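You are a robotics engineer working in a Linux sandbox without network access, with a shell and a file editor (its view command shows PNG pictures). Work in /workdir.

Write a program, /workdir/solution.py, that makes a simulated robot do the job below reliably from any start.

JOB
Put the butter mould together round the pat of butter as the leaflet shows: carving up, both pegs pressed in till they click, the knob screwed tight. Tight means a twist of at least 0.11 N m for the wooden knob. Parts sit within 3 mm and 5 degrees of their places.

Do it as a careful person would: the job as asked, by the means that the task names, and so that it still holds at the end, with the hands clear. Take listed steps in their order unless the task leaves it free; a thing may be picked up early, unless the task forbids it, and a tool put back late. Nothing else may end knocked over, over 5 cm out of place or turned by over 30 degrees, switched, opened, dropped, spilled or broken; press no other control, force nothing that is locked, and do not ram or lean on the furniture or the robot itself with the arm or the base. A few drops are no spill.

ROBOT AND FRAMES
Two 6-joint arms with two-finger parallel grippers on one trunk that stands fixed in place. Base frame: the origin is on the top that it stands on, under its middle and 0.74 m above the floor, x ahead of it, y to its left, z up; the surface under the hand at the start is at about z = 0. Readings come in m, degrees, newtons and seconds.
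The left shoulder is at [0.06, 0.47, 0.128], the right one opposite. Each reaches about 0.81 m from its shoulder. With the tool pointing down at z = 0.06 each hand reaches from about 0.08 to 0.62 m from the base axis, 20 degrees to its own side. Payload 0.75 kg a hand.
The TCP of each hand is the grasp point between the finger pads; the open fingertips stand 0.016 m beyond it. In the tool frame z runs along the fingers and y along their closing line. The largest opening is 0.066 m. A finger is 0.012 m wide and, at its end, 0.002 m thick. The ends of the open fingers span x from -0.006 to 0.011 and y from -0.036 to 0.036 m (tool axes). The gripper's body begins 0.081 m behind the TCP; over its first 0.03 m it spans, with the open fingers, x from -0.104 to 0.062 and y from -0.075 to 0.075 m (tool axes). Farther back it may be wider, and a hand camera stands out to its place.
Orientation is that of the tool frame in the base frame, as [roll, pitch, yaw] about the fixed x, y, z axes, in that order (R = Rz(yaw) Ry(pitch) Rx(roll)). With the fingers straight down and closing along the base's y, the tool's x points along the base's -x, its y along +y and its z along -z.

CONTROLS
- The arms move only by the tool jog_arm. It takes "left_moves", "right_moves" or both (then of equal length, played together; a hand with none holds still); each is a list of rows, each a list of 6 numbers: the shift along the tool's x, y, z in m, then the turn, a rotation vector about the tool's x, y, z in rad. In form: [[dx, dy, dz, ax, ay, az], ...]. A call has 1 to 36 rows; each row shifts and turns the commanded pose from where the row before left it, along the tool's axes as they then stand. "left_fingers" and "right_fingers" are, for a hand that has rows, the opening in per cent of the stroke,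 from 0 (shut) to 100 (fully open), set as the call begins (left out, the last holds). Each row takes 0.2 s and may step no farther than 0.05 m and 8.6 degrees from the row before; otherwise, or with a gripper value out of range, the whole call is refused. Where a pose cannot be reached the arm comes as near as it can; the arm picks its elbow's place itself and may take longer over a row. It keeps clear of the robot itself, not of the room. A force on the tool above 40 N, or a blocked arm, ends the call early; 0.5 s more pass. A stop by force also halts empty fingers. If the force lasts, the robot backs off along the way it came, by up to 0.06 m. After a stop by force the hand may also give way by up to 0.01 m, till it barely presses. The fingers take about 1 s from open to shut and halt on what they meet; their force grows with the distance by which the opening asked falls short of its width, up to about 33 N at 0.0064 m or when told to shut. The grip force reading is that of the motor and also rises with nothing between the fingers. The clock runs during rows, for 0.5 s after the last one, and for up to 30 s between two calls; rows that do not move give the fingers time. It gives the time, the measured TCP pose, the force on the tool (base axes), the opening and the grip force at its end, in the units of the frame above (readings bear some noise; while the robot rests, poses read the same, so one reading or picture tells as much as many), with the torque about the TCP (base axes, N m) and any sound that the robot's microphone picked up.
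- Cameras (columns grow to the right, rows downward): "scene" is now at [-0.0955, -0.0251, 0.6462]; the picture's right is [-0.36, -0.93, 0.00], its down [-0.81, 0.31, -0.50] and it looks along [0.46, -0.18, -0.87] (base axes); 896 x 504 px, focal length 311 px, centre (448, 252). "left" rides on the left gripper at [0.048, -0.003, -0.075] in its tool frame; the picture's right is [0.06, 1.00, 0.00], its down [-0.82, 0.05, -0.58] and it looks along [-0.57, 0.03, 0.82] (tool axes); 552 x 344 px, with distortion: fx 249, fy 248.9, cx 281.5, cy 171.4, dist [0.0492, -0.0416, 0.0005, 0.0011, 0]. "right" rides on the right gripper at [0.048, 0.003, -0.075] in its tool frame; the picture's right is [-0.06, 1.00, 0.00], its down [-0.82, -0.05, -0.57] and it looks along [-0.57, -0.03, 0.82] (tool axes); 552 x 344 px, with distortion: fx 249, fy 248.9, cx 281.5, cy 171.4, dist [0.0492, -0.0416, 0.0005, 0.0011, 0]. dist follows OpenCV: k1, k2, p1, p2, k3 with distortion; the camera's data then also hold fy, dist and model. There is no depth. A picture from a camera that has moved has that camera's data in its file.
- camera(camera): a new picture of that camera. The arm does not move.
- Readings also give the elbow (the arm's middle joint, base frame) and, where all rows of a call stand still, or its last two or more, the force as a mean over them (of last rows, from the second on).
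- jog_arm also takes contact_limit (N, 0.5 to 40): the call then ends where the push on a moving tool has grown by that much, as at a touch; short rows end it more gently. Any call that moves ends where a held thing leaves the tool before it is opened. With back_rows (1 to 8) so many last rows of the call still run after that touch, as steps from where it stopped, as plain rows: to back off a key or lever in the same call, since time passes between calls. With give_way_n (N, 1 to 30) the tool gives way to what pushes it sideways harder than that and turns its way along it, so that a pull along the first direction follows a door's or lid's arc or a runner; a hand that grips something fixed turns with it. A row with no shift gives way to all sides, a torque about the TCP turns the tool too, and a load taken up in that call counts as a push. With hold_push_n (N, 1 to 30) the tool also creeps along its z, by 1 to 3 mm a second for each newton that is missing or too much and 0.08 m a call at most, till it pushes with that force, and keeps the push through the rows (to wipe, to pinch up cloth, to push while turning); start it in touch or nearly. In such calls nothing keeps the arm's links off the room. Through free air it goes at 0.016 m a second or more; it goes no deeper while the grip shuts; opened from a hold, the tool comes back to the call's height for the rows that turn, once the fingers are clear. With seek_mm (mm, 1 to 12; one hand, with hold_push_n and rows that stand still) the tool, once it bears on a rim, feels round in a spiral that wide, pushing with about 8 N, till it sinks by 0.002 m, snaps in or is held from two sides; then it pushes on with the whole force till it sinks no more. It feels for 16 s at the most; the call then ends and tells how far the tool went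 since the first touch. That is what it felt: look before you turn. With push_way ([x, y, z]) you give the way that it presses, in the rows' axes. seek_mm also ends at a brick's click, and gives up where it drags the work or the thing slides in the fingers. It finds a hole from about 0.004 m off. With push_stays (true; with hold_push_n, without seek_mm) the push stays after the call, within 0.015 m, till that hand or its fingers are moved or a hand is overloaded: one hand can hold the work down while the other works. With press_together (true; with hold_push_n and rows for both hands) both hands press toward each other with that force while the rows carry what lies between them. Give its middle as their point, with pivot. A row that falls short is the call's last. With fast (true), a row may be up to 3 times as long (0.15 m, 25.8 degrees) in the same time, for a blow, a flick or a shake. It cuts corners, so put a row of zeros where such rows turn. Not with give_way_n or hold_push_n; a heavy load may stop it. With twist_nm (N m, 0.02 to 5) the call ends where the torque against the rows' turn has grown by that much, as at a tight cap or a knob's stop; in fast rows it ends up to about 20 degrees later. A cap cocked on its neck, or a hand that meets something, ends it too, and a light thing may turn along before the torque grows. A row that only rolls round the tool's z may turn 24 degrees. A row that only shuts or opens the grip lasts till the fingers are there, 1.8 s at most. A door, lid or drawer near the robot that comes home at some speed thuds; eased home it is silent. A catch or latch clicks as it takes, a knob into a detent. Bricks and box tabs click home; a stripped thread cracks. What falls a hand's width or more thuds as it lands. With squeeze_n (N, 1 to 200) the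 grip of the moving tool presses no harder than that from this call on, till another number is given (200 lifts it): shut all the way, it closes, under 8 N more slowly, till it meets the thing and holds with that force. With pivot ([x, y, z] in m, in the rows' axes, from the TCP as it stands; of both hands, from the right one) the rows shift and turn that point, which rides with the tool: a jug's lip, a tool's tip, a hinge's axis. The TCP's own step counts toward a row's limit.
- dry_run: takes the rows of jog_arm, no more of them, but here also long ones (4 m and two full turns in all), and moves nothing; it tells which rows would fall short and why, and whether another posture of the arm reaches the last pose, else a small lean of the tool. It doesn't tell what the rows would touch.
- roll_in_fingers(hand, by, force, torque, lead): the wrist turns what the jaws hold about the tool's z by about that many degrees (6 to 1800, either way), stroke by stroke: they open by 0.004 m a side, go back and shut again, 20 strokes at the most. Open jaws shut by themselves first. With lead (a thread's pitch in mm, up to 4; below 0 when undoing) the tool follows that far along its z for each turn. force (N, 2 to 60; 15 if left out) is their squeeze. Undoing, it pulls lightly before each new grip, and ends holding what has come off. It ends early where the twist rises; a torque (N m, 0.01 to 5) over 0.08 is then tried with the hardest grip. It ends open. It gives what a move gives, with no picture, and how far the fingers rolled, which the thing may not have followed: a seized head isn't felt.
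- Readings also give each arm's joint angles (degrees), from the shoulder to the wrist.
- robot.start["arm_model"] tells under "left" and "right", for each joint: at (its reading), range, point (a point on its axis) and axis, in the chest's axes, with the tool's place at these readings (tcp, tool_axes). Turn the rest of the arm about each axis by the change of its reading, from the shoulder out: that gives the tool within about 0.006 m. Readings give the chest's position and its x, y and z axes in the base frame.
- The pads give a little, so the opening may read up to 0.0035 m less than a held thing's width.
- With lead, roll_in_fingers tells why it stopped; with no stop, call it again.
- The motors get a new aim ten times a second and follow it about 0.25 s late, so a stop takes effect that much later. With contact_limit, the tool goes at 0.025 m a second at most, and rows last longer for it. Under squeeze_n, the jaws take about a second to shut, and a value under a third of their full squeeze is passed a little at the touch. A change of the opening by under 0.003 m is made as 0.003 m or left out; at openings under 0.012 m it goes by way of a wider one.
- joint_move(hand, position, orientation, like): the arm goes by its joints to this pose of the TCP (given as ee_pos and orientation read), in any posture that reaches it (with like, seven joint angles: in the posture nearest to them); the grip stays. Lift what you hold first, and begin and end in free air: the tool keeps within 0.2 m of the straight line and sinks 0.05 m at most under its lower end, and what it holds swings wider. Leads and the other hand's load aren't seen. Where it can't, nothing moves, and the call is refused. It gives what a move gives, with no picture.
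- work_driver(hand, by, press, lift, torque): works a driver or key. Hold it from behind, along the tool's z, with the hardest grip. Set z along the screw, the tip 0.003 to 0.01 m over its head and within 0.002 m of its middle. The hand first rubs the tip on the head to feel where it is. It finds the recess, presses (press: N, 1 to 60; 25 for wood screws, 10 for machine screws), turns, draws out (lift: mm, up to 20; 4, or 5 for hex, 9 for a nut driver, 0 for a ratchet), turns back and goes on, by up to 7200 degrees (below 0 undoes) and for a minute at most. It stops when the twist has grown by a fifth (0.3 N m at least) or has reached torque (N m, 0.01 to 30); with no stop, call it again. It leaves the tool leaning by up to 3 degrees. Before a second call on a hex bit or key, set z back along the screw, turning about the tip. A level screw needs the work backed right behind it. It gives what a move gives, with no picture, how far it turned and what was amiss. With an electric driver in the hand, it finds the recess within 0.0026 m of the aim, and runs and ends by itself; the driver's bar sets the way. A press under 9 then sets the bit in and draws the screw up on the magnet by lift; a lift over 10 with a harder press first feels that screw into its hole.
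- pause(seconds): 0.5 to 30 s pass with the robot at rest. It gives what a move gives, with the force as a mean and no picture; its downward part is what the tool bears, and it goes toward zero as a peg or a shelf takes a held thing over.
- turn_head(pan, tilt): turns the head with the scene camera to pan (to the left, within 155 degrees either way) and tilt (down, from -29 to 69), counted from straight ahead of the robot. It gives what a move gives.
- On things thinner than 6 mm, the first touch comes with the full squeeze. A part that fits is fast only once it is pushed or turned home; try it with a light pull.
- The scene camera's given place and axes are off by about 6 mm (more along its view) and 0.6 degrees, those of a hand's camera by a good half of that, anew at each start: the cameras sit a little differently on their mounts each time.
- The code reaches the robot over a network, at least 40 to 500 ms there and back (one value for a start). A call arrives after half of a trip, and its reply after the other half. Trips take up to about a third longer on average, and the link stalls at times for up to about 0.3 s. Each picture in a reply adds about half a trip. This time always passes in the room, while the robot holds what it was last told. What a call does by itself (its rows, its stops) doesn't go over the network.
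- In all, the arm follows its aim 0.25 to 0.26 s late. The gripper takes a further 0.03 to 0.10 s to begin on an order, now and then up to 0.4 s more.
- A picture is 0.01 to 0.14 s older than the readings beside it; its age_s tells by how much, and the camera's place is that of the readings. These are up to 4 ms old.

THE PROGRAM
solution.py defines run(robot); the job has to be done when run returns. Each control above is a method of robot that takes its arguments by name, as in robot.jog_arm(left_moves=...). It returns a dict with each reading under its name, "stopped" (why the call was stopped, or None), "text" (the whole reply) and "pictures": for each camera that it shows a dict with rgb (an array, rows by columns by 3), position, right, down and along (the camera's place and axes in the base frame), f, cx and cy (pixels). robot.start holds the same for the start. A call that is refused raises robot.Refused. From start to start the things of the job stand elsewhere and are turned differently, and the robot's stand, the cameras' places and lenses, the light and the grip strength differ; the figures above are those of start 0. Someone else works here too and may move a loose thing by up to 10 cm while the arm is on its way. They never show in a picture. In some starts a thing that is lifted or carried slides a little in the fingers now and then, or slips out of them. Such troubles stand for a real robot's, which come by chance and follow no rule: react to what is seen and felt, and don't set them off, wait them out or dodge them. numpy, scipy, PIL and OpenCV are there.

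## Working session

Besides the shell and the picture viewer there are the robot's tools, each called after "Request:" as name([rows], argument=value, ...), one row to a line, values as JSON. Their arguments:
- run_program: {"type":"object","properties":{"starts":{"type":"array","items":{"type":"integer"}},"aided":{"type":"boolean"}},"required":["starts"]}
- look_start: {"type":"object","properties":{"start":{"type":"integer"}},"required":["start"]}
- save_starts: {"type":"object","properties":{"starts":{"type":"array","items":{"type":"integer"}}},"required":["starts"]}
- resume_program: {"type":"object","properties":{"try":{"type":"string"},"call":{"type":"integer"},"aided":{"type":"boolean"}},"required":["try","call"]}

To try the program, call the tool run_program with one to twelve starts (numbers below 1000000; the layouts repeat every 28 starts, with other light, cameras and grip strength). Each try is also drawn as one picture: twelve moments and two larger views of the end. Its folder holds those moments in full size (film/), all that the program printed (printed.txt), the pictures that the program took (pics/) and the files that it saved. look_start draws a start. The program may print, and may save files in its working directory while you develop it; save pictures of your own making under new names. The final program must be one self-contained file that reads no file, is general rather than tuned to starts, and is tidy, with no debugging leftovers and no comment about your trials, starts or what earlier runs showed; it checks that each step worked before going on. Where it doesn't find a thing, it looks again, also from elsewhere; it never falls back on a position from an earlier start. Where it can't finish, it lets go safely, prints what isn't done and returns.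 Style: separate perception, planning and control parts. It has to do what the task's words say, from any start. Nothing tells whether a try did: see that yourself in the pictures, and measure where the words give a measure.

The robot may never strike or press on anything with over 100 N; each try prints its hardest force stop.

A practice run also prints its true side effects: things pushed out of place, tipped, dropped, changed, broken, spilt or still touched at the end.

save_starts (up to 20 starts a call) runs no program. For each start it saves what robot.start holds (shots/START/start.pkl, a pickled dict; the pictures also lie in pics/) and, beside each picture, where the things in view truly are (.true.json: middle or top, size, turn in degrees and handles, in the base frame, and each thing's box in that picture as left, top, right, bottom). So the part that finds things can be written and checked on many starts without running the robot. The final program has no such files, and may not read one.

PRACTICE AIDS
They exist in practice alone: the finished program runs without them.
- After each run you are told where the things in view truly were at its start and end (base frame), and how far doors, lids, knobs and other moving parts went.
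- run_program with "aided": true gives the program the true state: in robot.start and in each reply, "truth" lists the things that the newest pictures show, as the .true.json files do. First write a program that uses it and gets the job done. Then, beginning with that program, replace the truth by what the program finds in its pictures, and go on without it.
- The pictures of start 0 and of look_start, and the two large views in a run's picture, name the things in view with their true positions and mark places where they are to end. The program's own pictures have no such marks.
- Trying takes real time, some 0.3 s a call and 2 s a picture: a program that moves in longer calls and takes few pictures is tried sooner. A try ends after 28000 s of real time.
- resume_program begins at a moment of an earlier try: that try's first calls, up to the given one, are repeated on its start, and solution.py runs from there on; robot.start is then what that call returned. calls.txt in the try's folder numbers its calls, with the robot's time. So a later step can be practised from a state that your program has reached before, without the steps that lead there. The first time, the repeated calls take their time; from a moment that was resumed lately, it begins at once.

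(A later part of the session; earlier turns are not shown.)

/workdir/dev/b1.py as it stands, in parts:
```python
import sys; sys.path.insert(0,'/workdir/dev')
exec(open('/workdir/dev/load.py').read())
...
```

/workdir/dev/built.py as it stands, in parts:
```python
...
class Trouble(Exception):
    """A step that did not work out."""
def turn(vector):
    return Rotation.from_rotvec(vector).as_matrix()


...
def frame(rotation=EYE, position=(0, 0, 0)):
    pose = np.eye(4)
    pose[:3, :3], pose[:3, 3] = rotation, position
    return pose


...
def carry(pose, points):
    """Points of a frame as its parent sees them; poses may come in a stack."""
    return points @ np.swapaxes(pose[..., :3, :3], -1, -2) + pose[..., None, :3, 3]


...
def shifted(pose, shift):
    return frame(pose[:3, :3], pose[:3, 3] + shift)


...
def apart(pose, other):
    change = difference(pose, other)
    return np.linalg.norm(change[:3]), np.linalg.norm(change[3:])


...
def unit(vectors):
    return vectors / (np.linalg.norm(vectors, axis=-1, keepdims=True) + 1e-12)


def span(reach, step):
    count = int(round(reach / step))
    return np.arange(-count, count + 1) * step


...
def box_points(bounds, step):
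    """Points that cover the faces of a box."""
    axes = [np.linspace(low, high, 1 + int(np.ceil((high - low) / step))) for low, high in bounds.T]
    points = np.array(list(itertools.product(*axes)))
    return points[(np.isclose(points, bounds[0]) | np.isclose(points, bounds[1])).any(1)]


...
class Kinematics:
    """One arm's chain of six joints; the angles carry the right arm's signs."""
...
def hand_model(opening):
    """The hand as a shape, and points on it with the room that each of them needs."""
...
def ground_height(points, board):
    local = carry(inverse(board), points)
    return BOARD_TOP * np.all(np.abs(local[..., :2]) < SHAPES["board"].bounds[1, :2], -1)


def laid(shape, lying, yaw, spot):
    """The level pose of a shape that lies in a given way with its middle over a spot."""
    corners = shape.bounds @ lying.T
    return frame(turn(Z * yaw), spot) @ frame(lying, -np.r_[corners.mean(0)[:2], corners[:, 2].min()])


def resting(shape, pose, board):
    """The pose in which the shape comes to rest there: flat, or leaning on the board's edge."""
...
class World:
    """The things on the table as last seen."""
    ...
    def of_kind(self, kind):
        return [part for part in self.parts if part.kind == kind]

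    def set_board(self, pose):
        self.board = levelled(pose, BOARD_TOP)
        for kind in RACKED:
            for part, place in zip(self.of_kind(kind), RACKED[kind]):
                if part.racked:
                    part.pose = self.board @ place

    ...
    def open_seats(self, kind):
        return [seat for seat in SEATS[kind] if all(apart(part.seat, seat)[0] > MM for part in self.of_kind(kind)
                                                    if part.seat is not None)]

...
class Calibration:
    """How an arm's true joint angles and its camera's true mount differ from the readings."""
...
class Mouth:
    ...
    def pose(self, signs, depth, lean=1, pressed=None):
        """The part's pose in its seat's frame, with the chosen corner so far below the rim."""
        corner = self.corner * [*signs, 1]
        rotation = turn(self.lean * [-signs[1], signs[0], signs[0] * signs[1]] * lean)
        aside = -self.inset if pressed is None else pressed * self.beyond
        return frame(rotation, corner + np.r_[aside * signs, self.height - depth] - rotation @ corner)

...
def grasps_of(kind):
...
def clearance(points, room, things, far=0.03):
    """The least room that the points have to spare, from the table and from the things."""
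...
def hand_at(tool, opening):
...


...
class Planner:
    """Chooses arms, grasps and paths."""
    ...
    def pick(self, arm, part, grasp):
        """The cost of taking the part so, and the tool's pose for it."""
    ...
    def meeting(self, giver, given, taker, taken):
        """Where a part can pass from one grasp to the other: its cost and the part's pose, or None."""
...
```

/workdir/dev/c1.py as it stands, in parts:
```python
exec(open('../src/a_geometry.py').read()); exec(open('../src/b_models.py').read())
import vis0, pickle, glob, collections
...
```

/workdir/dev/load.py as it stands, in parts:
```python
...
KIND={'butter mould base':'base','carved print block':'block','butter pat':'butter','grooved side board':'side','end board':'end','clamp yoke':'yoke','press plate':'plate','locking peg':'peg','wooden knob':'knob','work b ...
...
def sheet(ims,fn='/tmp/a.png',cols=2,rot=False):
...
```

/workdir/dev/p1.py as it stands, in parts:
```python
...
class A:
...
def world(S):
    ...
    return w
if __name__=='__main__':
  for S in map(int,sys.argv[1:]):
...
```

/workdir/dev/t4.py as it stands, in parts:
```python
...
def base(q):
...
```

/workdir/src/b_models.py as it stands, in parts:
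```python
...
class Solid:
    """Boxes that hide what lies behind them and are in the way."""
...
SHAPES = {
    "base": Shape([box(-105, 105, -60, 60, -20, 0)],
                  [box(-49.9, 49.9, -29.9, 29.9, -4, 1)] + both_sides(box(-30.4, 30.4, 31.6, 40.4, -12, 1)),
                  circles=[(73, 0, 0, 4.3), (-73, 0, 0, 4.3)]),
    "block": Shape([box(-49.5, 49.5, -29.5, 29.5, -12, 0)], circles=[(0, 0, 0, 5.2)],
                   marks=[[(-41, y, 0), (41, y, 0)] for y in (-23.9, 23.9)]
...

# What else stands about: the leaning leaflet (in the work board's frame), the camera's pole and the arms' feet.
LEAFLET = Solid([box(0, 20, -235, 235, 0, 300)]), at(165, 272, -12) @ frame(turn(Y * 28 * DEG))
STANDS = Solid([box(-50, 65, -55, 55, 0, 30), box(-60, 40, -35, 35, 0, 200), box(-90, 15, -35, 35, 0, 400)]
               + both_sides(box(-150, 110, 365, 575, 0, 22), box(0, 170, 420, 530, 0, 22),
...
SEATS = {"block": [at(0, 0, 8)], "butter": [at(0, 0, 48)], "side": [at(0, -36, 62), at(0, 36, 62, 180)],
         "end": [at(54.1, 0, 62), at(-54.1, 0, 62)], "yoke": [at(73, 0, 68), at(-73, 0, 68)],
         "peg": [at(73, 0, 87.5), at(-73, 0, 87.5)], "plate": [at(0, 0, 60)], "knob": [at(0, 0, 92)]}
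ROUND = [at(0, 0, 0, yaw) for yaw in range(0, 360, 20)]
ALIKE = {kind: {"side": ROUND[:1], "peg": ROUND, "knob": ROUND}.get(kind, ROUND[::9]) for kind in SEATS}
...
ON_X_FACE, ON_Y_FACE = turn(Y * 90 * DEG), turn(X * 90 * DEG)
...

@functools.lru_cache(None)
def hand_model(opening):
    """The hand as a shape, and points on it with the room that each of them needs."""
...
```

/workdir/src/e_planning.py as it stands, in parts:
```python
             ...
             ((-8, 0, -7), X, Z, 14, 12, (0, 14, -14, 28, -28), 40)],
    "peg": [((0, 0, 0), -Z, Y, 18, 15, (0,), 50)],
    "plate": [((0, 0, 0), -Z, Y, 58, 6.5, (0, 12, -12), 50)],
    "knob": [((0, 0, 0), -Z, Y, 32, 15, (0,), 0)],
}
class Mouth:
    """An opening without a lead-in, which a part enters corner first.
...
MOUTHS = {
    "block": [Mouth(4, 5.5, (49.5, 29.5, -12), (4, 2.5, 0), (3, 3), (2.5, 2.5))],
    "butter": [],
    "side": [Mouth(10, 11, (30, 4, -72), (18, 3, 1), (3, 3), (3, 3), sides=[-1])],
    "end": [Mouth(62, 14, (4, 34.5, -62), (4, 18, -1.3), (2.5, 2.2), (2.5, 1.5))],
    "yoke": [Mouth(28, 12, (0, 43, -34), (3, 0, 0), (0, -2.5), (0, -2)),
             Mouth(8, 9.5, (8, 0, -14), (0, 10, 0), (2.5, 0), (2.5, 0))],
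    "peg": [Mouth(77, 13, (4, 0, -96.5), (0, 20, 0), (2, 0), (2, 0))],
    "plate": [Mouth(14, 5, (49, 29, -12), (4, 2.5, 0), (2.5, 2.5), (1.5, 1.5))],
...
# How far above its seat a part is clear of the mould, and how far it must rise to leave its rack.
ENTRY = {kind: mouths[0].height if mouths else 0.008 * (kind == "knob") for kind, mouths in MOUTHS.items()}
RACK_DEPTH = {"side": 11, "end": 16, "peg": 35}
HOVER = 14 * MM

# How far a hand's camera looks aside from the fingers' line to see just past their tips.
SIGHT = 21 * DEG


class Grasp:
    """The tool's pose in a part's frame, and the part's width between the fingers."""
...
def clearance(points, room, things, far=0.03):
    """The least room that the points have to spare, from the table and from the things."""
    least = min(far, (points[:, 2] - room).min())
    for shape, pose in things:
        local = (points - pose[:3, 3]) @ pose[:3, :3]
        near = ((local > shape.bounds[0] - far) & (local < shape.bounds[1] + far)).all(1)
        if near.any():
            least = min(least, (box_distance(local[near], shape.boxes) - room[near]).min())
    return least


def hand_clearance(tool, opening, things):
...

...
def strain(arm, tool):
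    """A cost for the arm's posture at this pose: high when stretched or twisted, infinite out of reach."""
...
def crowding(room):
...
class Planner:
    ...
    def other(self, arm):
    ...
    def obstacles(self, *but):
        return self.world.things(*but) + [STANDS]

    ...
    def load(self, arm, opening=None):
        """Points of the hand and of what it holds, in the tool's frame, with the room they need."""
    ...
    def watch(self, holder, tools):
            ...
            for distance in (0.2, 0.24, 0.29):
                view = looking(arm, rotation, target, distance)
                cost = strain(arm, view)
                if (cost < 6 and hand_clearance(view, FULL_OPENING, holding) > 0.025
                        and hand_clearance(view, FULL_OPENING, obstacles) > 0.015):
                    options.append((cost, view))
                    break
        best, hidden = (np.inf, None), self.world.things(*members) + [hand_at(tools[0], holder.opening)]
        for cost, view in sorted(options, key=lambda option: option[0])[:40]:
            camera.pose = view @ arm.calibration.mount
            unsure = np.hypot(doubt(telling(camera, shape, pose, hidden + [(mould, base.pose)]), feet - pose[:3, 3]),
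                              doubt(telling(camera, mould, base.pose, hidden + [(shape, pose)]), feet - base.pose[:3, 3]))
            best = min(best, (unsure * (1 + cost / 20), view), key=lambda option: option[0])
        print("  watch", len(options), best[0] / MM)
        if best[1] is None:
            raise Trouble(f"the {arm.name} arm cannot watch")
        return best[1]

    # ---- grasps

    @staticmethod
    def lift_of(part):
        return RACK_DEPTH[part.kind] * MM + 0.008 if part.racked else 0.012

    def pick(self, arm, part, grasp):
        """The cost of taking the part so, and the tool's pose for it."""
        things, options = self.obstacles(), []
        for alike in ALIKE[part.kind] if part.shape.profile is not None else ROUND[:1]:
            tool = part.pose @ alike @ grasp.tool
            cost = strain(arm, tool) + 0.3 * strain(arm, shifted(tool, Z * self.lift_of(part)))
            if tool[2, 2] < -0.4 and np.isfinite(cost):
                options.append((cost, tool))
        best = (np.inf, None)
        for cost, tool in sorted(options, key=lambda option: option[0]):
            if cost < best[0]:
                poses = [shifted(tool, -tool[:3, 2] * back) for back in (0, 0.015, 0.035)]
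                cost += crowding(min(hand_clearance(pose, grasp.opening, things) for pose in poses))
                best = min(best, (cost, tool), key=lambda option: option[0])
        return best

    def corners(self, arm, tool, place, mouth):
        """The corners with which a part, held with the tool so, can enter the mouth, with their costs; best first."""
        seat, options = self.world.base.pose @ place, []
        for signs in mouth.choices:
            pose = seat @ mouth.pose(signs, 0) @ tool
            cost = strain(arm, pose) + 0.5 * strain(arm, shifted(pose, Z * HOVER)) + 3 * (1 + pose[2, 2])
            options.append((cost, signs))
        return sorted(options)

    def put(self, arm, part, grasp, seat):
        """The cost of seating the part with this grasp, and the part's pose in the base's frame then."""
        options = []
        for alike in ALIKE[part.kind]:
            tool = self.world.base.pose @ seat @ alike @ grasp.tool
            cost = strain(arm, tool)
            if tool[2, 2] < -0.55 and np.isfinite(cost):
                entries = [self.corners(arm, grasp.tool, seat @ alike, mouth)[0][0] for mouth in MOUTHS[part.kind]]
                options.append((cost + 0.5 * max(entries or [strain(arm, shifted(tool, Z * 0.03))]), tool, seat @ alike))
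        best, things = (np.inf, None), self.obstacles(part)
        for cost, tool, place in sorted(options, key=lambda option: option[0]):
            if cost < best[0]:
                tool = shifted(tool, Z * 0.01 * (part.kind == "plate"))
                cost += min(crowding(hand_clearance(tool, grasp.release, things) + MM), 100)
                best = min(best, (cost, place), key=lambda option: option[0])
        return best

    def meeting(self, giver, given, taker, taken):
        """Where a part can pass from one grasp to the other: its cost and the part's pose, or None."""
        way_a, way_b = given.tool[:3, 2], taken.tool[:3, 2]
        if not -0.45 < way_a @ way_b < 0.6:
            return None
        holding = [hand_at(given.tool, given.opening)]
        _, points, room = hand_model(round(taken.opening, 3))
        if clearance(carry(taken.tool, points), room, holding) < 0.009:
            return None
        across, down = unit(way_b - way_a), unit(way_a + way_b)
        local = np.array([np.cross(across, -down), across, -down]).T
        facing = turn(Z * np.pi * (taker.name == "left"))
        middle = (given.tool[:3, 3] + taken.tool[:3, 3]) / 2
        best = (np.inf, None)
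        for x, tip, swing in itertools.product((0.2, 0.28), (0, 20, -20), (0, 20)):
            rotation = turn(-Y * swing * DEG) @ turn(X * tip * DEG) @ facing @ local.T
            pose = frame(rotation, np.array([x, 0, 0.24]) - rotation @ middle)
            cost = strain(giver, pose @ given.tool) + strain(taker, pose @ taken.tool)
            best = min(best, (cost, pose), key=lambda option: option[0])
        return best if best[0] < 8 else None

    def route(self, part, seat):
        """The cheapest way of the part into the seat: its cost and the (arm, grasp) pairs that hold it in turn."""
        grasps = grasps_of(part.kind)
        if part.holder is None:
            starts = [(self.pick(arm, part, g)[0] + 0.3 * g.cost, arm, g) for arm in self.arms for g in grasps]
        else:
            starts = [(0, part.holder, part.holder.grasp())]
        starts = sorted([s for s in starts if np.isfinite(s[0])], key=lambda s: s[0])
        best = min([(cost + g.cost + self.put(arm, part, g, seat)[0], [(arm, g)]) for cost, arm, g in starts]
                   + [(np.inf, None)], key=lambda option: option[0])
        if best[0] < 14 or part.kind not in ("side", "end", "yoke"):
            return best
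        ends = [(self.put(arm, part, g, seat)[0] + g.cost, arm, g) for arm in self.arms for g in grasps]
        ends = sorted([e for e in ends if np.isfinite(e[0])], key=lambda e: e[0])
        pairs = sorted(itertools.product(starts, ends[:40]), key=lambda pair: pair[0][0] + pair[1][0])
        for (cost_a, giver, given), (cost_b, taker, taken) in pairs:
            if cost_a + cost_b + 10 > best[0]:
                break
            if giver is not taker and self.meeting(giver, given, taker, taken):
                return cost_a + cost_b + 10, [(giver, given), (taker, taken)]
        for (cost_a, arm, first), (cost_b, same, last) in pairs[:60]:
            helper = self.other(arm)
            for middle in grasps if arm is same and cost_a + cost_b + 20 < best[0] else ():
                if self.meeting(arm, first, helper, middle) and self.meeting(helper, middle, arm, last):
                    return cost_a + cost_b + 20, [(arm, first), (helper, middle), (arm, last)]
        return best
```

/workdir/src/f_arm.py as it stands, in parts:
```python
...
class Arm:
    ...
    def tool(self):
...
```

```bash
cd /workdir
cat > /tmp/z.py <<'E'
import os; os.chdir('/workdir/dev'); import sys; sys.argv=['x']
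exec(open('p1.py').read().replace("if __name__=='__main__':","if False:"))
w=world(11); arms=[A('left',1),A('right',-1)]; pl=Planner(w,arms)
G=grasps_of('yoke'); print(len(G))
for part in w.of_kind('yoke'):
    print(part.pose[:3,2],part.pose[:3,3])
    st=[(pl.pick(arms[1],part,g)[0],g) for g in G]; st=[s for s in st if np.isfinite(s[0])]; print(len(st),min(s[0] for s in st))
for seat in SEATS['yoke']:
    en=[(pl.put(arms[0],part,g,seat)[0],g) for g in G]; en=[e for e in en if np.isfinite(e[0])]; print('left ends',len(en),min([e[0] for e in en]+[99]))
    e2=[(pl.put(arms[1],part,g,seat)[0],g) for g in G]; e2=[e for e in e2 if np.isfinite(e[0])]; print('right ends',len(e2),min([e[0] for e in e2]+[99]))
t=time.time(); n=0; ok=[]
for (ca,a),(cb,b) in itertools.product(st,en):
    m=pl.meeting(arms[1],a,arms[0],b)
    if m: ok.append((ca+cb+m[0],ca,cb,m[0],a.cost,b.cost))
print(len(ok),len(st)*len(en),time.time()-t); print(np.array(sorted(ok)[:5]))
E
python /tmp/z.py
```

```text
310
[0. 0. 1.] [ 0.21 -0.39  0.05]
41 0.19236629959921753
[-0.93 -0.36  0.  ] [ 0.12 -0.31  0.01]
34 0.47638672096727835
left ends 0 99
right ends 110 0.16159344630621314
left ends 110 0.2209134546356769
right ends 110 0.21660503061020925
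0 3740 2.3693528175354004
[]
```

```bash
cd /workdir; cat >> /tmp/z.py <<'E'
why=[]
for (ca,a),(cb,b) in itertools.product(st,en):
    d=a.tool[:3,2]@b.tool[:3,2]; _,P,room=hand_model(round(b.opening,3)); c=clearance(carry(b.tool,P),room,[hand_at(a.tool,a.opening)])
    c2=min(clearance(carry(b.tool,P),room,[hand_at(a.tool,a.opening)],1),9)
    why.append((d,c,c2,a.tool[1,3],b.tool[1,3],b.tool[2,2]))
why=np.array(why); print(why[np.argsort(-why[:,2])[:5]]*[1,1000,1000,1000,1000,1])
E
python /tmp/z.py | tail -6
```

```text
[]
[[  0.   -11.5  -11.5  -23.21  -4.    -1.  ]
 [  0.   -11.5  -11.5  -23.21   4.    -1.  ]
 [  0.   -11.5  -11.5  -23.21  10.    -1.  ]
 [  0.   -11.5  -11.5  -33.94  26.    -1.  ]
 [  0.   -11.5  -11.5  -33.94  34.    -1.  ]]
```

```bash
cd /workdir; python - <<'E'
p='src/b_models.py'; s=open(p).read()
s=s.replace('''# What else stands about: the leaning leaflet (in the work board's frame), the camera's pole and the arms' feet.''','''# What else is in the way: the leaflet (in the work board's frame), the table, the camera's pole and the arms' feet.''')
s=s.replace('''STANDS = Solid([box(-50, 65, -55, 55, 0, 30),''','''TABLE = Solid([box(-500, 1200, -1200, 1200, -500, 0)]), np.eye(4)
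STANDS = Solid([box(-50, 65, -55, 55, 0, 30),''')
s=s.replace('"peg": [at(73, 0, 87.5), at(-73, 0, 87.5)]','"peg": [at(73, 0, 83.5), at(-73, 0, 83.5)]')
open(p,'w').write(s)
p='src/e_planning.py'; s=open(p).read()
s=s.replace('''    """The least room that the points have to spare, from the table and from the things."""
    least = min(far, (points[:, 2] - room).min())
''','''    """The least room that the points have to spare from the things."""
    least = far
''')
s=s.replace("return self.world.things(*but) + [STANDS]","return self.world.things(*but) + [TABLE, STANDS]")
s=s.replace('''    "peg": [Mouth(77, 13, (4, 0, -96.5), (0, 20, 0), (2, 0), (2, 0))],''','''    "peg": [],''')
s=s.replace('''ENTRY = {kind: mouths[0].height if mouths else 0.008 * (kind == "knob") for kind, mouths in MOUTHS.items()}''','''ENTRY = {"butter": 0, "peg": 81 * MM, "knob": 8 * MM, **{kind: ways[0].height for kind, ways in MOUTHS.items() if ways}}''')
s=s.replace('''"peg": [((0, 0, 0), -Z, Y, 18, 15, (0,), 50)],''','''"peg": [((0, 0, 0), -Z, Y, 18, 14, (0,), 50)],''')
s=s.replace('''"knob": [((0, 0, 0), -Z, Y, 32, 15, (0,), 0)],''','''"knob": [((0, 0, 0), -Z, Y, 32, 15, (0,), 50)],''')
i=s.index("    # ---- grasps"); s=s[:i]+'''    # ---- grasps

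    @staticmethod
    def lift_of(part):
        return RACK_DEPTH[part.kind] * MM + 0.008 if part.racked else 0.012

    def pick(self, arm, part, grasp, pose=None):
        """The cost of taking the part so, where it is or at the given pose, and the tool's pose for it."""
        pose = part.pose if pose is None else pose
        things, options = self.obstacles(part) + [(part.shape, pose)], []
        for alike in ALIKE[part.kind] if part.shape.profile is not None else ROUND[:1]:
            tool = pose @ alike @ grasp.tool
            if tool[2, 2] < -0.4 and abs(tool[2, 1]) < 0.3:
                options.append((strain(arm, tool) + 0.3 * strain(arm, shifted(tool, Z * self.lift_of(part))), tool))
        best = (np.inf, None)
        for cost, tool in sorted(options, key=first):
            if cost < best[0]:
                poses = [shifted(tool, -tool[:3, 2] * back) for back in (0, 0.015, 0.035)]
                cost += crowding(min(hand_clearance(pose, grasp.opening, things) for pose in poses))
                best = min(best, (cost, tool), key=first)
        return best

    def corners(self, arm, tool, place, mouth):
        """The corners with which a part, held with the tool so, can enter the mouth, with their costs; best first."""
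        seat, options = self.world.base.pose @ place, []
        for signs in mouth.choices:
            pose = seat @ mouth.pose(signs, 0) @ tool
            cost = strain(arm, pose) + 0.5 * strain(arm, shifted(pose, Z * HOVER)) + 3 * (1 + pose[2, 2])
            options.append((cost, signs))
        return sorted(options)

    def put(self, arm, part, grasp, seat):
        """The cost of seating the part with this grasp, and the part's pose in the base's frame then."""
        options = []
        for alike in ALIKE[part.kind]:
            tool = self.world.base.pose @ seat @ alike @ grasp.tool
            if tool[2, 2] < (-0.99 if part.kind == "knob" else -0.55) and np.isfinite(strain(arm, tool)):
                entries = [self.corners(arm, grasp.tool, seat @ alike, mouth)[0][0] for mouth in MOUTHS[part.kind]]
                entry = max(entries or [strain(arm, shifted(tool, Z * (ENTRY[part.kind] + HOVER)))])
                options.append((strain(arm, tool) + 0.5 * entry, tool, seat @ alike))
        best, things = (np.inf, None), self.obstacles(part)
        for cost, tool, place in sorted(options, key=first):
            if cost < best[0]:
                tool = shifted(tool, Z * LET_GO.get(part.kind, 0))
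                cost += min(crowding(hand_clearance(tool, grasp.release, things) + MM), 100)
                best = min(best, (cost, place), key=first)
        return best

    def meeting(self, giver, given, taker, taken):
        """Where a part can pass from one grasp to the other: the cost and the part's pose."""
        way_a, way_b, best = given.tool[:3, 2], taken.tool[:3, 2], (np.inf, None)
        if not -0.45 < way_a @ way_b < 0.6 or apart(given.tool, taken.tool)[0] < 0.035:
            return best
        room = hand_clearance(taken.tool, taken.opening, [hand_at(given.tool, given.opening)])
        if room < 0.008:
            return best
        across, down = unit(way_b - way_a), unit(way_a + way_b)
        local = np.array([np.cross(across, -down), across, -down]).T
        facing = turn(Z * np.pi * (taker.name == "left"))
        middle = (given.tool[:3, 3] + taken.tool[:3, 3]) / 2
        for x, tip, swing in itertools.product((0.22, 0.3), (0, 20, -20), (0, 20)):
            rotation = turn(-Y * swing * DEG) @ turn(X * tip * DEG) @ facing @ local.T
            pose = frame(rotation, np.array([x, 0, 0.22]) - rotation @ middle)
            cost = strain(giver, pose @ given.tool) + strain(taker, pose @ taken.tool) + 0.03 / room
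            best = min(best, (cost, pose), key=first)
        return best

    def free_spots(self, part):
        """Upright poses on level ground with room round them, in reach of both arms; the best first."""
        things = self.world.things(part)[1:] + [STANDS, (Solid(SHAPES["board"].boxes[1:]), self.world.board)]
        found = []
        for x, y, yaw in itertools.product(span(0.2, 0.02) + 0.32, span(0.3, 0.02),
                                           [0] if part.shape.profile is not None else range(0, 180, 30)):
            pose = laid(part.shape, EYE, yaw * DEG, [x, y, 0])
            corners = carry(pose, box_points(part.shape.bounds + [[-0.008], [0.008]], 0.03))
            ground = ground_height(corners, self.world.board)
            if np.ptp(ground) == 0:
                room = clearance(corners + Z * ground[0], 0 * ground, things, 0.04)
                if room > 0.012:
                    found.append((np.hypot(x - 0.1, 1.5 * y) - 5 * room, shifted(pose, Z * ground[0])))
        return [pose for _, pose in sorted(found, key=first)]

    # ---- routes

    def starts(self, part, pose=None):
        """The ways to take the part, as cost, arm and grasp; the best first."""
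        if part.holder is not None and pose is None:
            return [(0, part.holder, part.holder.grasp())]
        options = [(self.pick(arm, part, g, pose)[0] + g.cost, arm, g) for arm in self.arms for g in grasps_of(part.kind)]
        return sorted([option for option in options if np.isfinite(option[0])], key=first)

    def direct(self, part, starts, seat):
        best = Route()
        for cost, arm, grasp in starts:
            if cost < best.cost:
                best = min(best, Route(cost + self.put(arm, part, grasp, seat)[0], part, seat, [(arm, grasp)]))
        return best

    def by_table(self, part, starts, seat):
        """One hand puts the part down upright, to be taken again."""
        best, stops = Route(), self.free_spots(part)
        for stop in stops[:6] + stops[6::len(stops) // 12 + 1]:
            for alike in ALIKE[part.kind] if part.shape.profile is None else ROUND[:1]:
                cost, hold = min([(cost + self.pick(arm, part, grasp, stop @ alike)[0], (arm, grasp))
                                  for cost, arm, grasp in starts[:12]], key=first)
                if cost + RELAY_COST < best.cost:
                    onward = self.direct(part, self.starts(part, stop @ alike), seat)
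                    best = min(best, Route(cost + RELAY_COST + onward.cost, part, seat, [hold], stop @ alike))
            if best.cost < RELAY_COST + 6:
                break
        return best

    def by_hands(self, part, starts, seat):
        """The part goes from hand to hand, and back if need be."""
        ends = [(self.put(arm, part, g, seat)[0] + g.cost, arm, g) for arm in self.arms for g in grasps_of(part.kind)]
        pairs = [(a[0] + b[0], a[1:], b[1:]) for a in starts for b in ends if np.isfinite(b[0])]
        best = Route()
        for cost, one, last in sorted(pairs, key=first):
            if one[0] is not last[0] and cost + HANDOVER_COST < best.cost:
                best = min(best, Route(cost + HANDOVER_COST + self.meeting(*one, *last)[0], part, seat, [one, last]))
        for cost, one, last in sorted(pairs, key=first)[:400:8]:
            for grasp in grasps_of(part.kind)[::3] if one[0] is last[0] and cost + 2 * HANDOVER_COST < best.cost else ():
                middle = self.other(one[0]), grasp
                more = self.meeting(*one, *middle)[0]
                if np.isfinite(more):
                    more += self.meeting(*middle, *last)[0] + 2 * HANDOVER_COST
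                    best = min(best, Route(cost + more, part, seat, [one, middle, last]))
        return best

    def route(self, parts, seats):
        """The cheapest way of one of the parts into one of the seats."""
        starts = [self.starts(part) for part in parts]
        best = Route()
        for way, price in ((self.direct, 0), (self.by_table, RELAY_COST), (self.by_hands, HANDOVER_COST)):
            for (part, options), seat in itertools.product(zip(parts, starts), seats):
                if options and options[0][0] + price + 3 * (price > 0) < best.cost:
                    best = min(best, way(part, options, seat))
        if not np.isfinite(best.cost):
            raise Trouble(f"the hands cannot bring the {parts[0].kind} to its place")
        return best
'''
s=s.replace('''@functools.lru_cache(None)
def grasps_of''','''class Route:
    """The (arm, grasp) pairs that hold a part in turn, to its seat or to a stop on the table."""

    def __init__(self, cost=np.inf, part=None, seat=None, holds=(), stop=None):
        self.cost, self.part, self.seat, self.holds, self.stop = cost, part, seat, holds, stop

    def __lt__(self, other):
        return self.cost < other.cost


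def first(items):
    return items[0]


@functools.lru_cache(None)
def grasps_of''')
s=s.replace("key=lambda option: option[0]","key=first")
s=s.replace('''HOVER = 14 * MM
''','''HOVER = 14 * MM

# How far above its seat a part is let go.
LET_GO = {"plate": 9 * MM, "peg": 4.5 * MM}

RELAY_COST, HANDOVER_COST = 8, 12
''')
open(p,'w').write(s)
E
cat > dev/p1.py <<'E'
exec(open('/workdir/dev/load.py').read()); import json
class A:
    def __init__(s,n,sg): s.name=n; s.kinematics=Kinematics([.06,.47*sg,.128]); s.calibration=Calibration(n,s.kinematics); s.part=None; s.opening=.066; s.tool=frame(np.diag([-1.,1,-1]),[.3,.47*sg,.27])
def world(S):
    th=json.load(open(f'/workdir/shots/{S}/pics/000_scene.true.json'))['things']; w=World()
    b=[t for t in th if t['name']=='work board'][0]; w.set_board(at(b['centre'][0]*1000,b['centre'][1]*1000,12,b['yaw']+90))
    for k in set(w.LOOSE):
        for p,t in zip(w.of_kind(k),[t for t in th if KIND.get(t['name'])==k]):
            ly=ON_X_FACE if t['tilt']>60 else EYE
            p.pose=resting(p.shape,laid(p.shape,ly,t['yaw']*DEG,np.r_[t['centre'][:2],.012]),w.board)
    return w
if __name__=='__main__':
  for S in map(int,sys.argv[1:]):
    w=world(S); arms=[A('left',1),A('right',-1)]; pl=Planner(w,arms); out=f'{S}:'; t0=time.time()
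    for k in SEATS:
        if any(p.pose is None for p in w.of_kind(k)): out+=f' {k}?'; continue
        out+=f' {k[:2]}'
        while w.open_seats(k):
            parts=[p for p in w.of_kind(k) if p.seat is None]
            try:
                r=pl.route(parts,w.open_seats(k)); p,seat=r.part,r.seat
                out+=f" {r.cost:.0f}"+''.join(a.name[0].upper()+'%d'%np.degrees(np.arccos(min(1,abs(g.tool[2,2])))).round() for a,g in r.holds)
                if r.stop is not None: out+=f'@{r.stop[0,3]:.2f},{r.stop[1,3]:.2f}'; p.pose=r.stop; p.racked=False; continue
            except Trouble: out+=' !!!'; p,seat=parts[0],w.open_seats(k)[0]
            p.pose=w.base.pose@seat; p.seat=seat; p.racked=False
        out+='|'
    print(out,f'{time.time()-t0:.0f}s',flush=True)
E
python - <<'E'
exec(open('/workdir/dev/load.py').read()); print(SHAPES['board'].boxes*1000)
E
cd dev; (timeout 560 python p1.py $(seq 0 2 27) > /tmp/p1a.txt 2>&1 & timeout 560 python p1.py $(seq 1 2 27) > /tmp/p1b.txt 2>&1; wait); sort -n /tmp/p1a.txt /tmp/p1b.txt
```

```text
[[[-155.  -420.   -12. ]
  [ 155.   420.     0. ]]

 [[-127.  -223.   -12. ]
  [ -43.  -147.    16. ]]

 [[  23.  -280.   -12. ]
  [ 127.  -190.    14. ]]

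 [[  69.   -50.   -12. ]
  [ 101.    50.    34.5]]]
0: bl 3L10| bu 1L20| si 1R0 1R0| en 1R0 1R0| yo 1R0 2R0| pe 1R10 1R20| pl 7L10| kn 8L0@0.14,0.00 0R0| 9s
1: bl 2L0| bu 0L0| si 1R0 2R10| en 1R0 2R0| yo 1R0 4R10| pe 1R10 1L20| pl 3L0| kn 0L0| 6s
2: bl 2L0| bu !!!| si 1R0 2R10| en 1R0 3R20| yo 1L0 1R0| pe 0L10 1L20| pl 3L0| kn 0L0| 7s
3: bl 2L0| bu 0L0| si 1R0 2R20| en 1R0 3R20| yo 1R0 10R0@0.14,0.00 1L0| pe 1L20 1R20| pl !!!| kn 0L0| 8s
4: bl 3L10| bu 1L20| si 1R0 1R0| en 1R0 1R0| yo 1R0 2R0| pe 1R10 1R20| pl 7L10| kn 8L0@0.14,0.00 0R0| 8s
5: bl 2L0| bu 1L0| si 1R0 2R10| en 1R0 2R10| yo 1R0 9R20| pe 1R20 1L20| pl 4L0| kn 1L0| 6s
6: bl 2L0| bu 0L0| si 1R0 2R10| en 1R0 2R0| yo 1R0 3R10| pe 1R10 1L20| pl 3L0| kn 0L0| 6s
7: bl 2L0| bu 0L0| si 1R10 3R20| en 1R0 5R30| yo 1R0 10R0@0.14,0.00 1L0| pe 1L10 1L20| pl 3L0| kn 0L0| 8s
8: bl 3L10| bu 1L20| si 1R0 1R0| en 1R0 1R0| yo 1R0 2R0| pe 1R10 1R20| pl 7L10| kn 8L0@0.14,0.00 0R0| 8s
9: bl 4L20| bu 2L20| si 1R0 2R10| en 1R0 1R0| yo 1R0 1R0| pe 1R10 1R20| pl 10L10| kn 8L0@0.14,0.00 0R0| 9s
10: bl 2L10| bu 1L10| si 1R0 7R50| en 1R0 1R0| yo 1R0 1R0| pe 1R20 1R30| pl 5L0| kn 8L0@0.14,0.00 0R0| 10s
11: bl 2L10| bu 1L10| si 1R0 1R0| en 1R0 1R0| yo 1R0 21R90L10| pe 0R0 0R10| pl 6L0| kn 9L0@0.12,0.00 0R0| 14s
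12: bl 4L20| bu 0L0| si 1R10 5R30| en 1R0 2L10| yo 1R0 10R0@0.14,0.00 1L0| pe 0L0 0L10| pl 3L0| kn 0L0| 10s
13: bl 3L0| bu 0L0| si 1R0 6R40| en 1R0 2R10| yo 1R0 3R10| pe 1R20 1L20| pl 3L0| kn 0L0| 6s
14: bl 3L10| bu 0L10| si 1R0 1R0| en 1R0 1R0| yo 1R0 3R10| pe 0R0 1R10| pl 5L0| kn 9L0@0.14,0.00 0R0| 10s
15: bl 3L10| bu 1L10| si 1R0 2R10| en 1R0 1R0| yo 3R10 22R90L10| pe 1R10 1R20| pl 5L0| kn 8L0@0.14,0.00 0R0| 11s
16: bl 2L10| bu 0L10| si 1R0 2R10| en 1R0 1R0| yo 1R0 3R0| pe 1R10 1R20| pl 5L0| kn 8L0@0.14,0.00 0R0| 9s
17: bl 3L0| bu 1L0| si 2R10 8R50| en 2R10 5R30| yo 2R10 10R0@0.14,0.00 1L0| pe 1L10 1L20| pl 4L0| kn 0L0| 8s
18: bl 2L0| bu 0L0| si 1R0 2R10| en 1R0 2R0| yo 1R0 21R90L10| pe 1R10 1L20| pl 4L0| kn 0L0| 7s
19: bl 2R0| bu 0L10| si 1R0 1R0| en 1R0 1R0| yo 1R0 2R0| pe 0R0 1R10| pl 5L0| kn 9L0@0.14,0.00 0R0| 10s
20: bl 2L10| bu 0L10| si 1R0 3R20| en 1R0 1R0| yo 2R10 21R90L10| pe 0R10 1R10| pl 5L0| kn 9L0@0.12,0.00 0R0| 13s
21: bl !!!| bu 0L0| si 1R0 2R10| en 1R0 2R0| yo 1R0 5R10| pe 1R10 1L20| pl 3L0| kn 0L0| 6s
22: bl 3L10| bu 0L10| si 1R0 2R10| en 1R0 1R0| yo 1R0 !!!| pe 1R10 1R20| pl 5L0| kn 8L0@0.14,0.00 0R0| 9s
23: bl 5L20| bu 3L30| si 1R0 1R0| en 1R0 1R0| yo 1R0 1R0| pe 1R10 1R20| pl 12L10@0.14,0.02 3R0| kn 8L0@0.14,0.00 0R0| 11s
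24: bl 2L10| bu !!!| si 2R20 12R10@0.12,-0.06 2L0| en 2R10 3L20| yo 1L0 !!!| pe 0L10 1L20| pl 3L0| kn 0L0| 8s
25: bl 3L10| bu 0L0| si 1R0 2R10| en 1R0 2R0| yo 1R0 5R10| pe 1R10 1L20| pl 3L0| kn 0L0| 7s
26: bl 2L0| bu 0L0| si 1R0 11R20@0.12,0.16 1L0| en 1R0 1R0| yo 1R0 3R10| pe 0L10 1R20| pl 3L0| kn 0L0| 8s
27: bl 2R0| bu 0L0| si 1R0 2R10| en 1R0 2R10| yo 1R0 9R20| pe 1R20 1L20| pl 4L0| kn 1L0| 6s
```

```bash
cd /workdir; cat > dev/top.py <<'E'
import sys; A_=sys.argv[1:]; sys.argv=['x']
exec(open('/workdir/dev/p1.py').read().replace("if __name__=='__main__':","if False:"))
def top(w,label=''):
    im=np.full((560,1000,3),255,np.uint8); px=lambda P:np.c_[500-P[:,1]*900,540-P[:,0]*900].astype(np.int32)
    for sh,T in w.things()+[STANDS]:
        for b in sorted(sh.boxes,key=lambda b:b[1,2]):
            cv2.polylines(im,[cv2.convexHull(px(carry(T,box_points(b,1))))],True,(0,0,0))
    for p in w.parts:
        if p.pose is not None: cv2.putText(im,p.kind,tuple(map(int,px(p.pose[None,:3,3])[0])),0,.45,(255,0,0))
    cv2.putText(im,label,(5,20),0,.7,(255,0,0),2); return im
sheet([top(world(int(s)),s) for s in A_],cols=2)
E
python dev/top.py 2 3 21 22 24 23
```

```text
(no output)
```

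View /tmp/a.png

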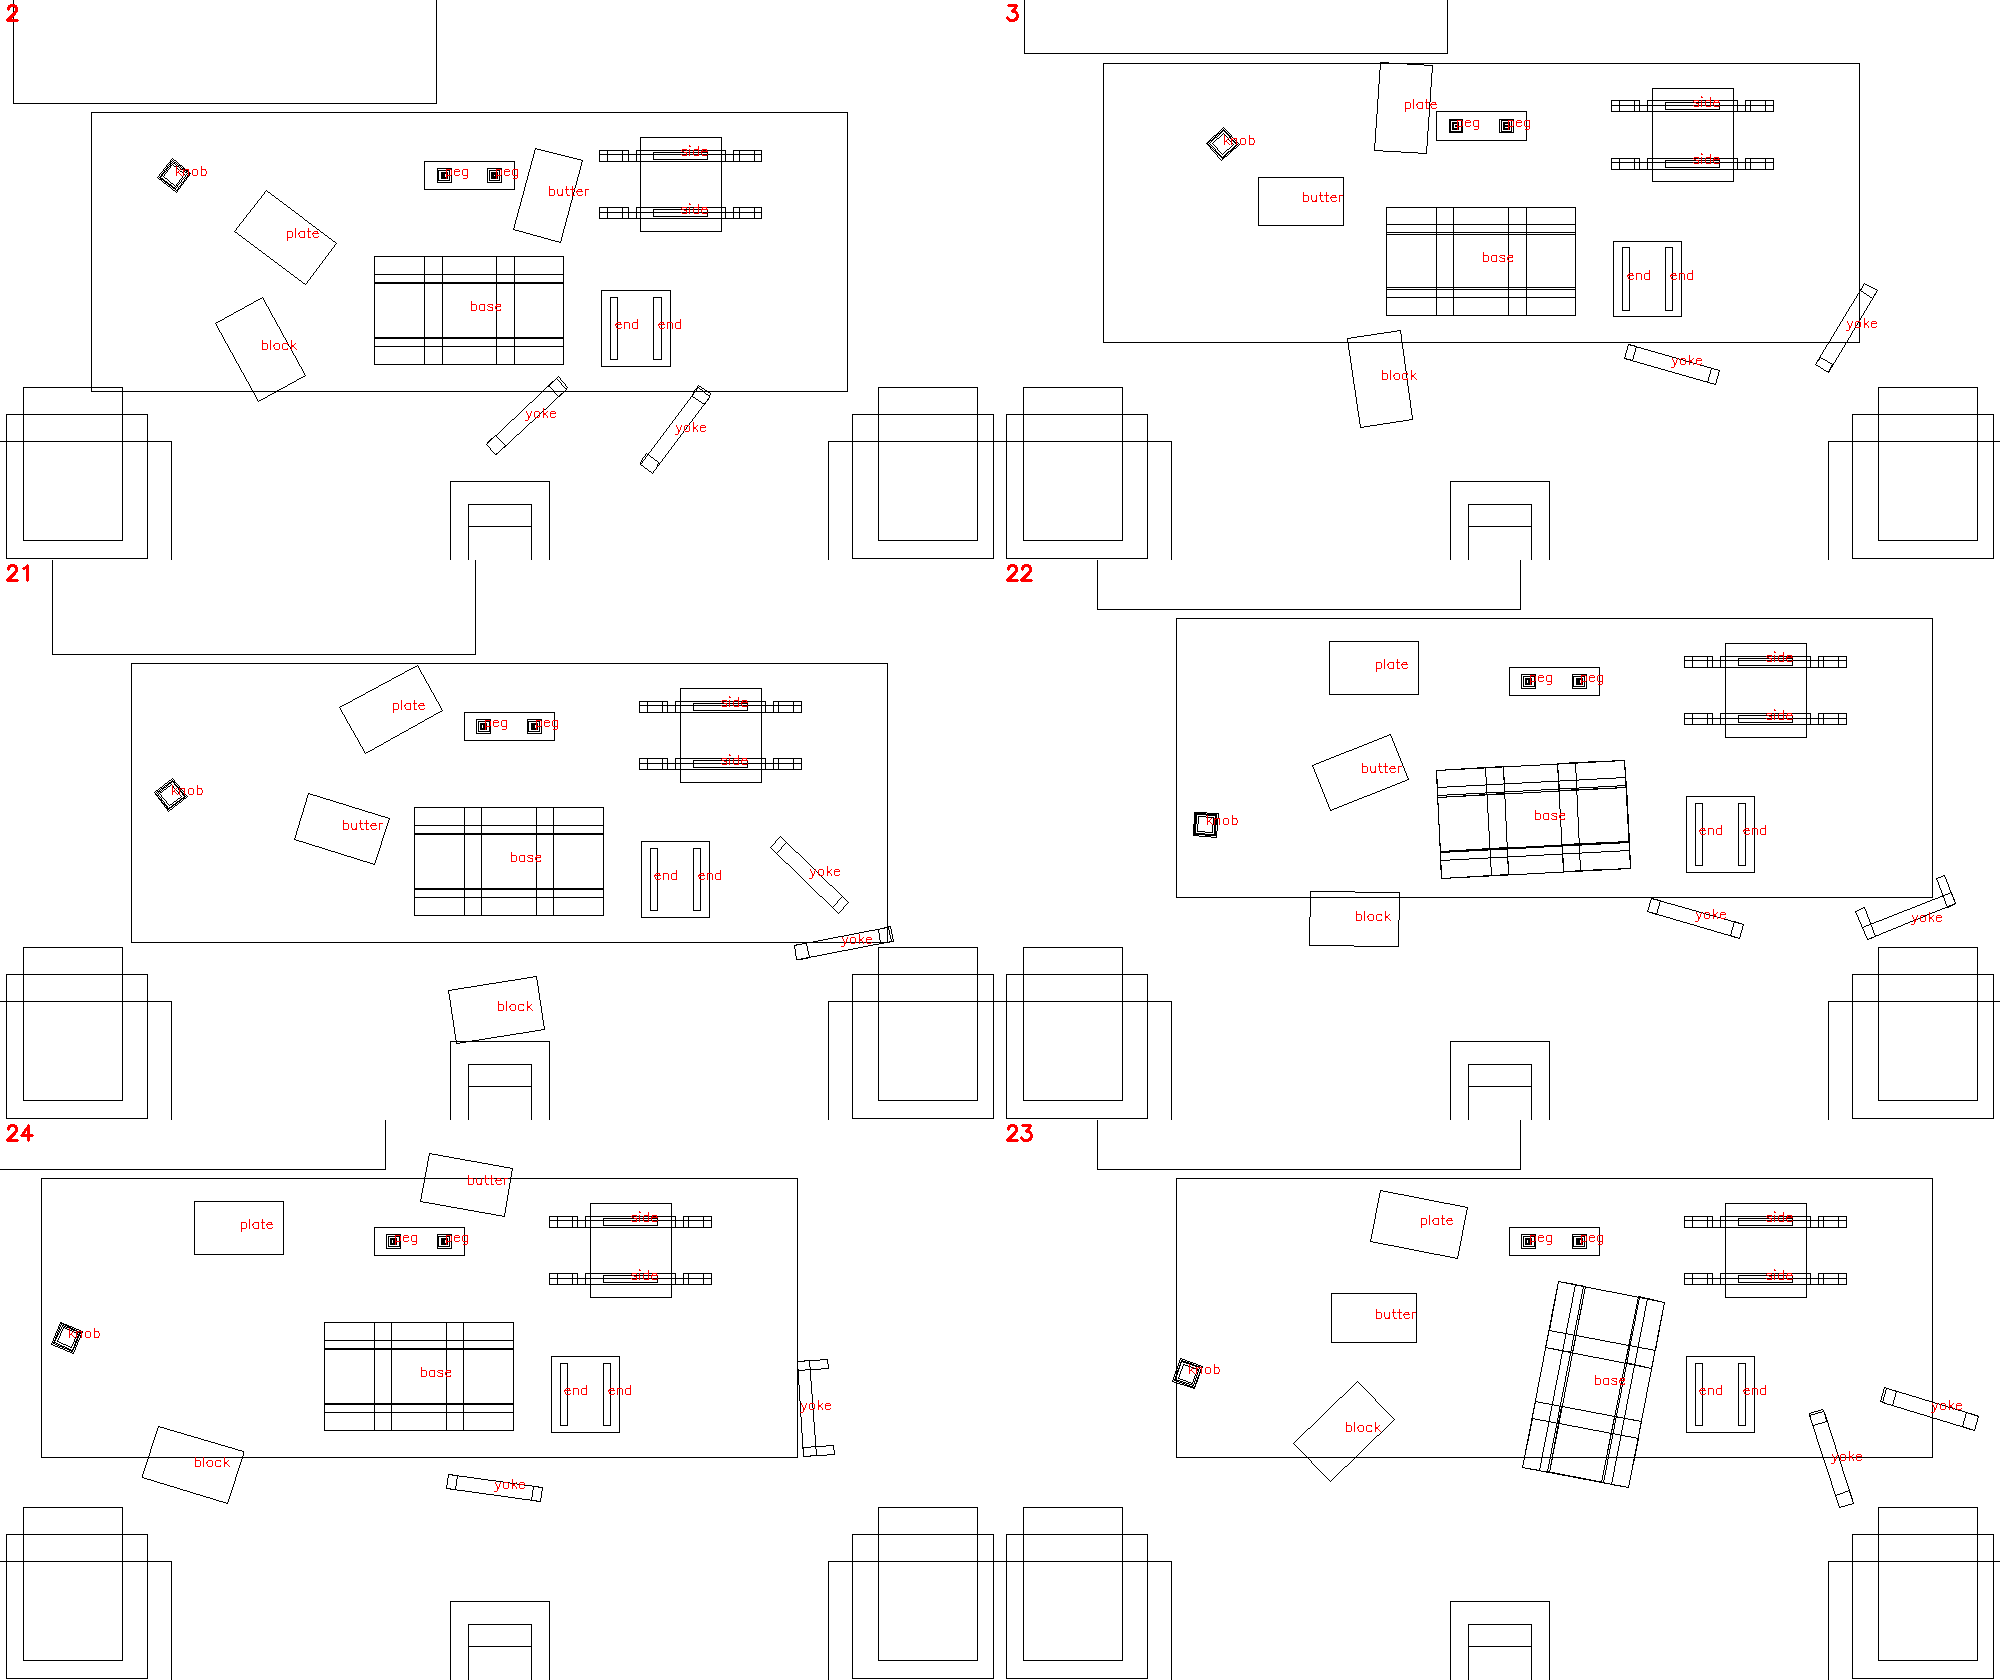

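```bash
cd /workdir; cat > /tmp/z.py <<'E'
import sys; sys.argv=['x']
exec(open('/workdir/dev/p1.py').read().replace("if __name__=='__main__':","if False:"))
for S_,kind,done in ((2,'butter',1),(24,'butter',1),(3,'plate',6),(21,'block',0),(22,'yoke',4),(24,'yoke',4)):
    w=world(S_); arms=[A('left',1),A('right',-1)]; pl=Planner(w,arms)
    for k in list(SEATS)[:done]:
        for p,s in zip(w.of_kind(k),SEATS[k]): p.seat=s; p.pose=w.base.pose@s
    part=min(w.of_kind(kind),key=lambda p:p.pose[2,2]); out=[]
    print(S_,kind,part.pose[:3,3],part.pose[:3,2])
    for point,way,closing,width,depth0,shifts,most in GRIPS[kind]:
      for shift,lean,side,dk,gap in itertools.product(span(40 if kind!='butter' else 24,8),span(70,10)*DEG,(1,-1),(1,.65,.4),(14,7)):
        depth=depth0*dk
        z = turn(closing * lean) @ way
        rotation = np.array([np.cross(side * closing, z), side * closing, z]).T
        deep = depth - 3 * abs(np.sin(lean))
        tip = point + np.cross(closing, way) * shift + way * deep + (z - way * np.cos(lean)) * min(5, deep / 2)
        tool = part.pose@frame(rotation, tip * MM - rotation @ FINGER_END)
        if tool[2,2]>-.3: continue
        for a in arms:
            c=strain(a,tool)
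            if np.isfinite(c):
                r=min(hand_clearance(shifted(tool,-tool[:3,2]*b),min(.066,(width+gap)*MM),pl.obstacles(part)) for b in (0,.015,.035))
                out.append((r*1000,c,a.name=='right',shift,lean/DEG,side,depth,gap))
    out=np.array(out); out=out[np.argsort(-out[:,0])]; print(out[:3]); ok=out[out[:,0]>2]
    if len(ok): print(' central',ok[np.argsort(np.abs(ok[:,3])/8+ok[:,1]/4-ok[:,6]/8-ok[:,7]/14)[:3]])
E
python /tmp/z.py
```

```text
2 butter [ 0.38 -0.05  0.05] [0. 0. 1.]
[[ 14.9    0.66   1.    24.   -40.     1.     8.4    7.  ]
 [ 14.9    0.52   0.    24.   -40.     1.     8.4    7.  ]
 [ 14.51   0.26   0.    24.   -30.     1.     8.4    7.  ]]
 central [[  2.83   0.26   0.    16.   -30.     1.    21.    14.  ]
 [  3.06   0.32   1.    16.   -20.    -1.    21.    14.  ]
 [  5.23   0.4    1.    16.   -30.    -1.    21.    14.  ]]
24 butter [0.53 0.04 0.05] [0. 0. 1.]
[[ -1.27   1.99   1.   -16.   -40.     1.     8.4    7.  ]
 [ -1.47   1.99   1.   -16.   -40.     1.     8.4   14.  ]
 [ -1.75   2.29   0.   -24.    20.     1.     8.4    7.  ]]
3 plate [0.48 0.11 0.02] [0. 0. 1.]
[[  8.9    1.23   0.   -32.     0.    -1.     2.6   14.  ]
 [  8.9    1.23   0.   -32.     0.    -1.     2.6    7.  ]
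 [  8.56   0.57   0.   -40.   -10.    -1.     2.6   14.  ]]
 central [[  2.44   0.06   0.   -24.   -10.     1.     6.5   14.  ]
 [  3.37   0.92   0.   -24.     0.    -1.     6.5   14.  ]
 [  3.68   0.06   0.   -24.   -10.     1.     4.23  14.  ]]
21 block [0.1  0.   0.01] [0. 0. 1.]
[[ -0.34   4.55   1.    40.   -50.     1.     3.    14.  ]
 [ -0.34   4.55   1.    40.   -50.     1.     3.     7.  ]
 [ -0.35   3.73   1.    40.   -40.    -1.     3.    14.  ]]
22 yoke [ 0.2  -0.46  0.01] [-0.93 -0.37  0.  ]
[[  5.4    0.78   1.    40.   -50.     1.     4.8    7.  ]
 [  4.73   0.1    1.    40.   -40.    -1.     4.8    7.  ]
 [  4.65   0.74   1.    40.   -40.     1.     4.8    7.  ]]
 central [[  2.11   0.81   1.     0.   -50.     1.     4.8    7.  ]
 [  2.11   0.82   1.    -8.   -50.     1.     4.8   14.  ]
 [  2.17   0.82   1.    -8.   -50.     1.     4.8    7.  ]]
24 yoke [ 0.28 -0.33  0.01] [-0.07  1.    0.  ]
[[ 1.03  0.02  1.   40.   10.    1.    4.8   7.  ]
 [ 1.    0.62  1.   40.   10.   -1.    4.8   7.  ]
 [ 1.    0.02  1.   40.    0.    1.    4.8   7.  ]]
```

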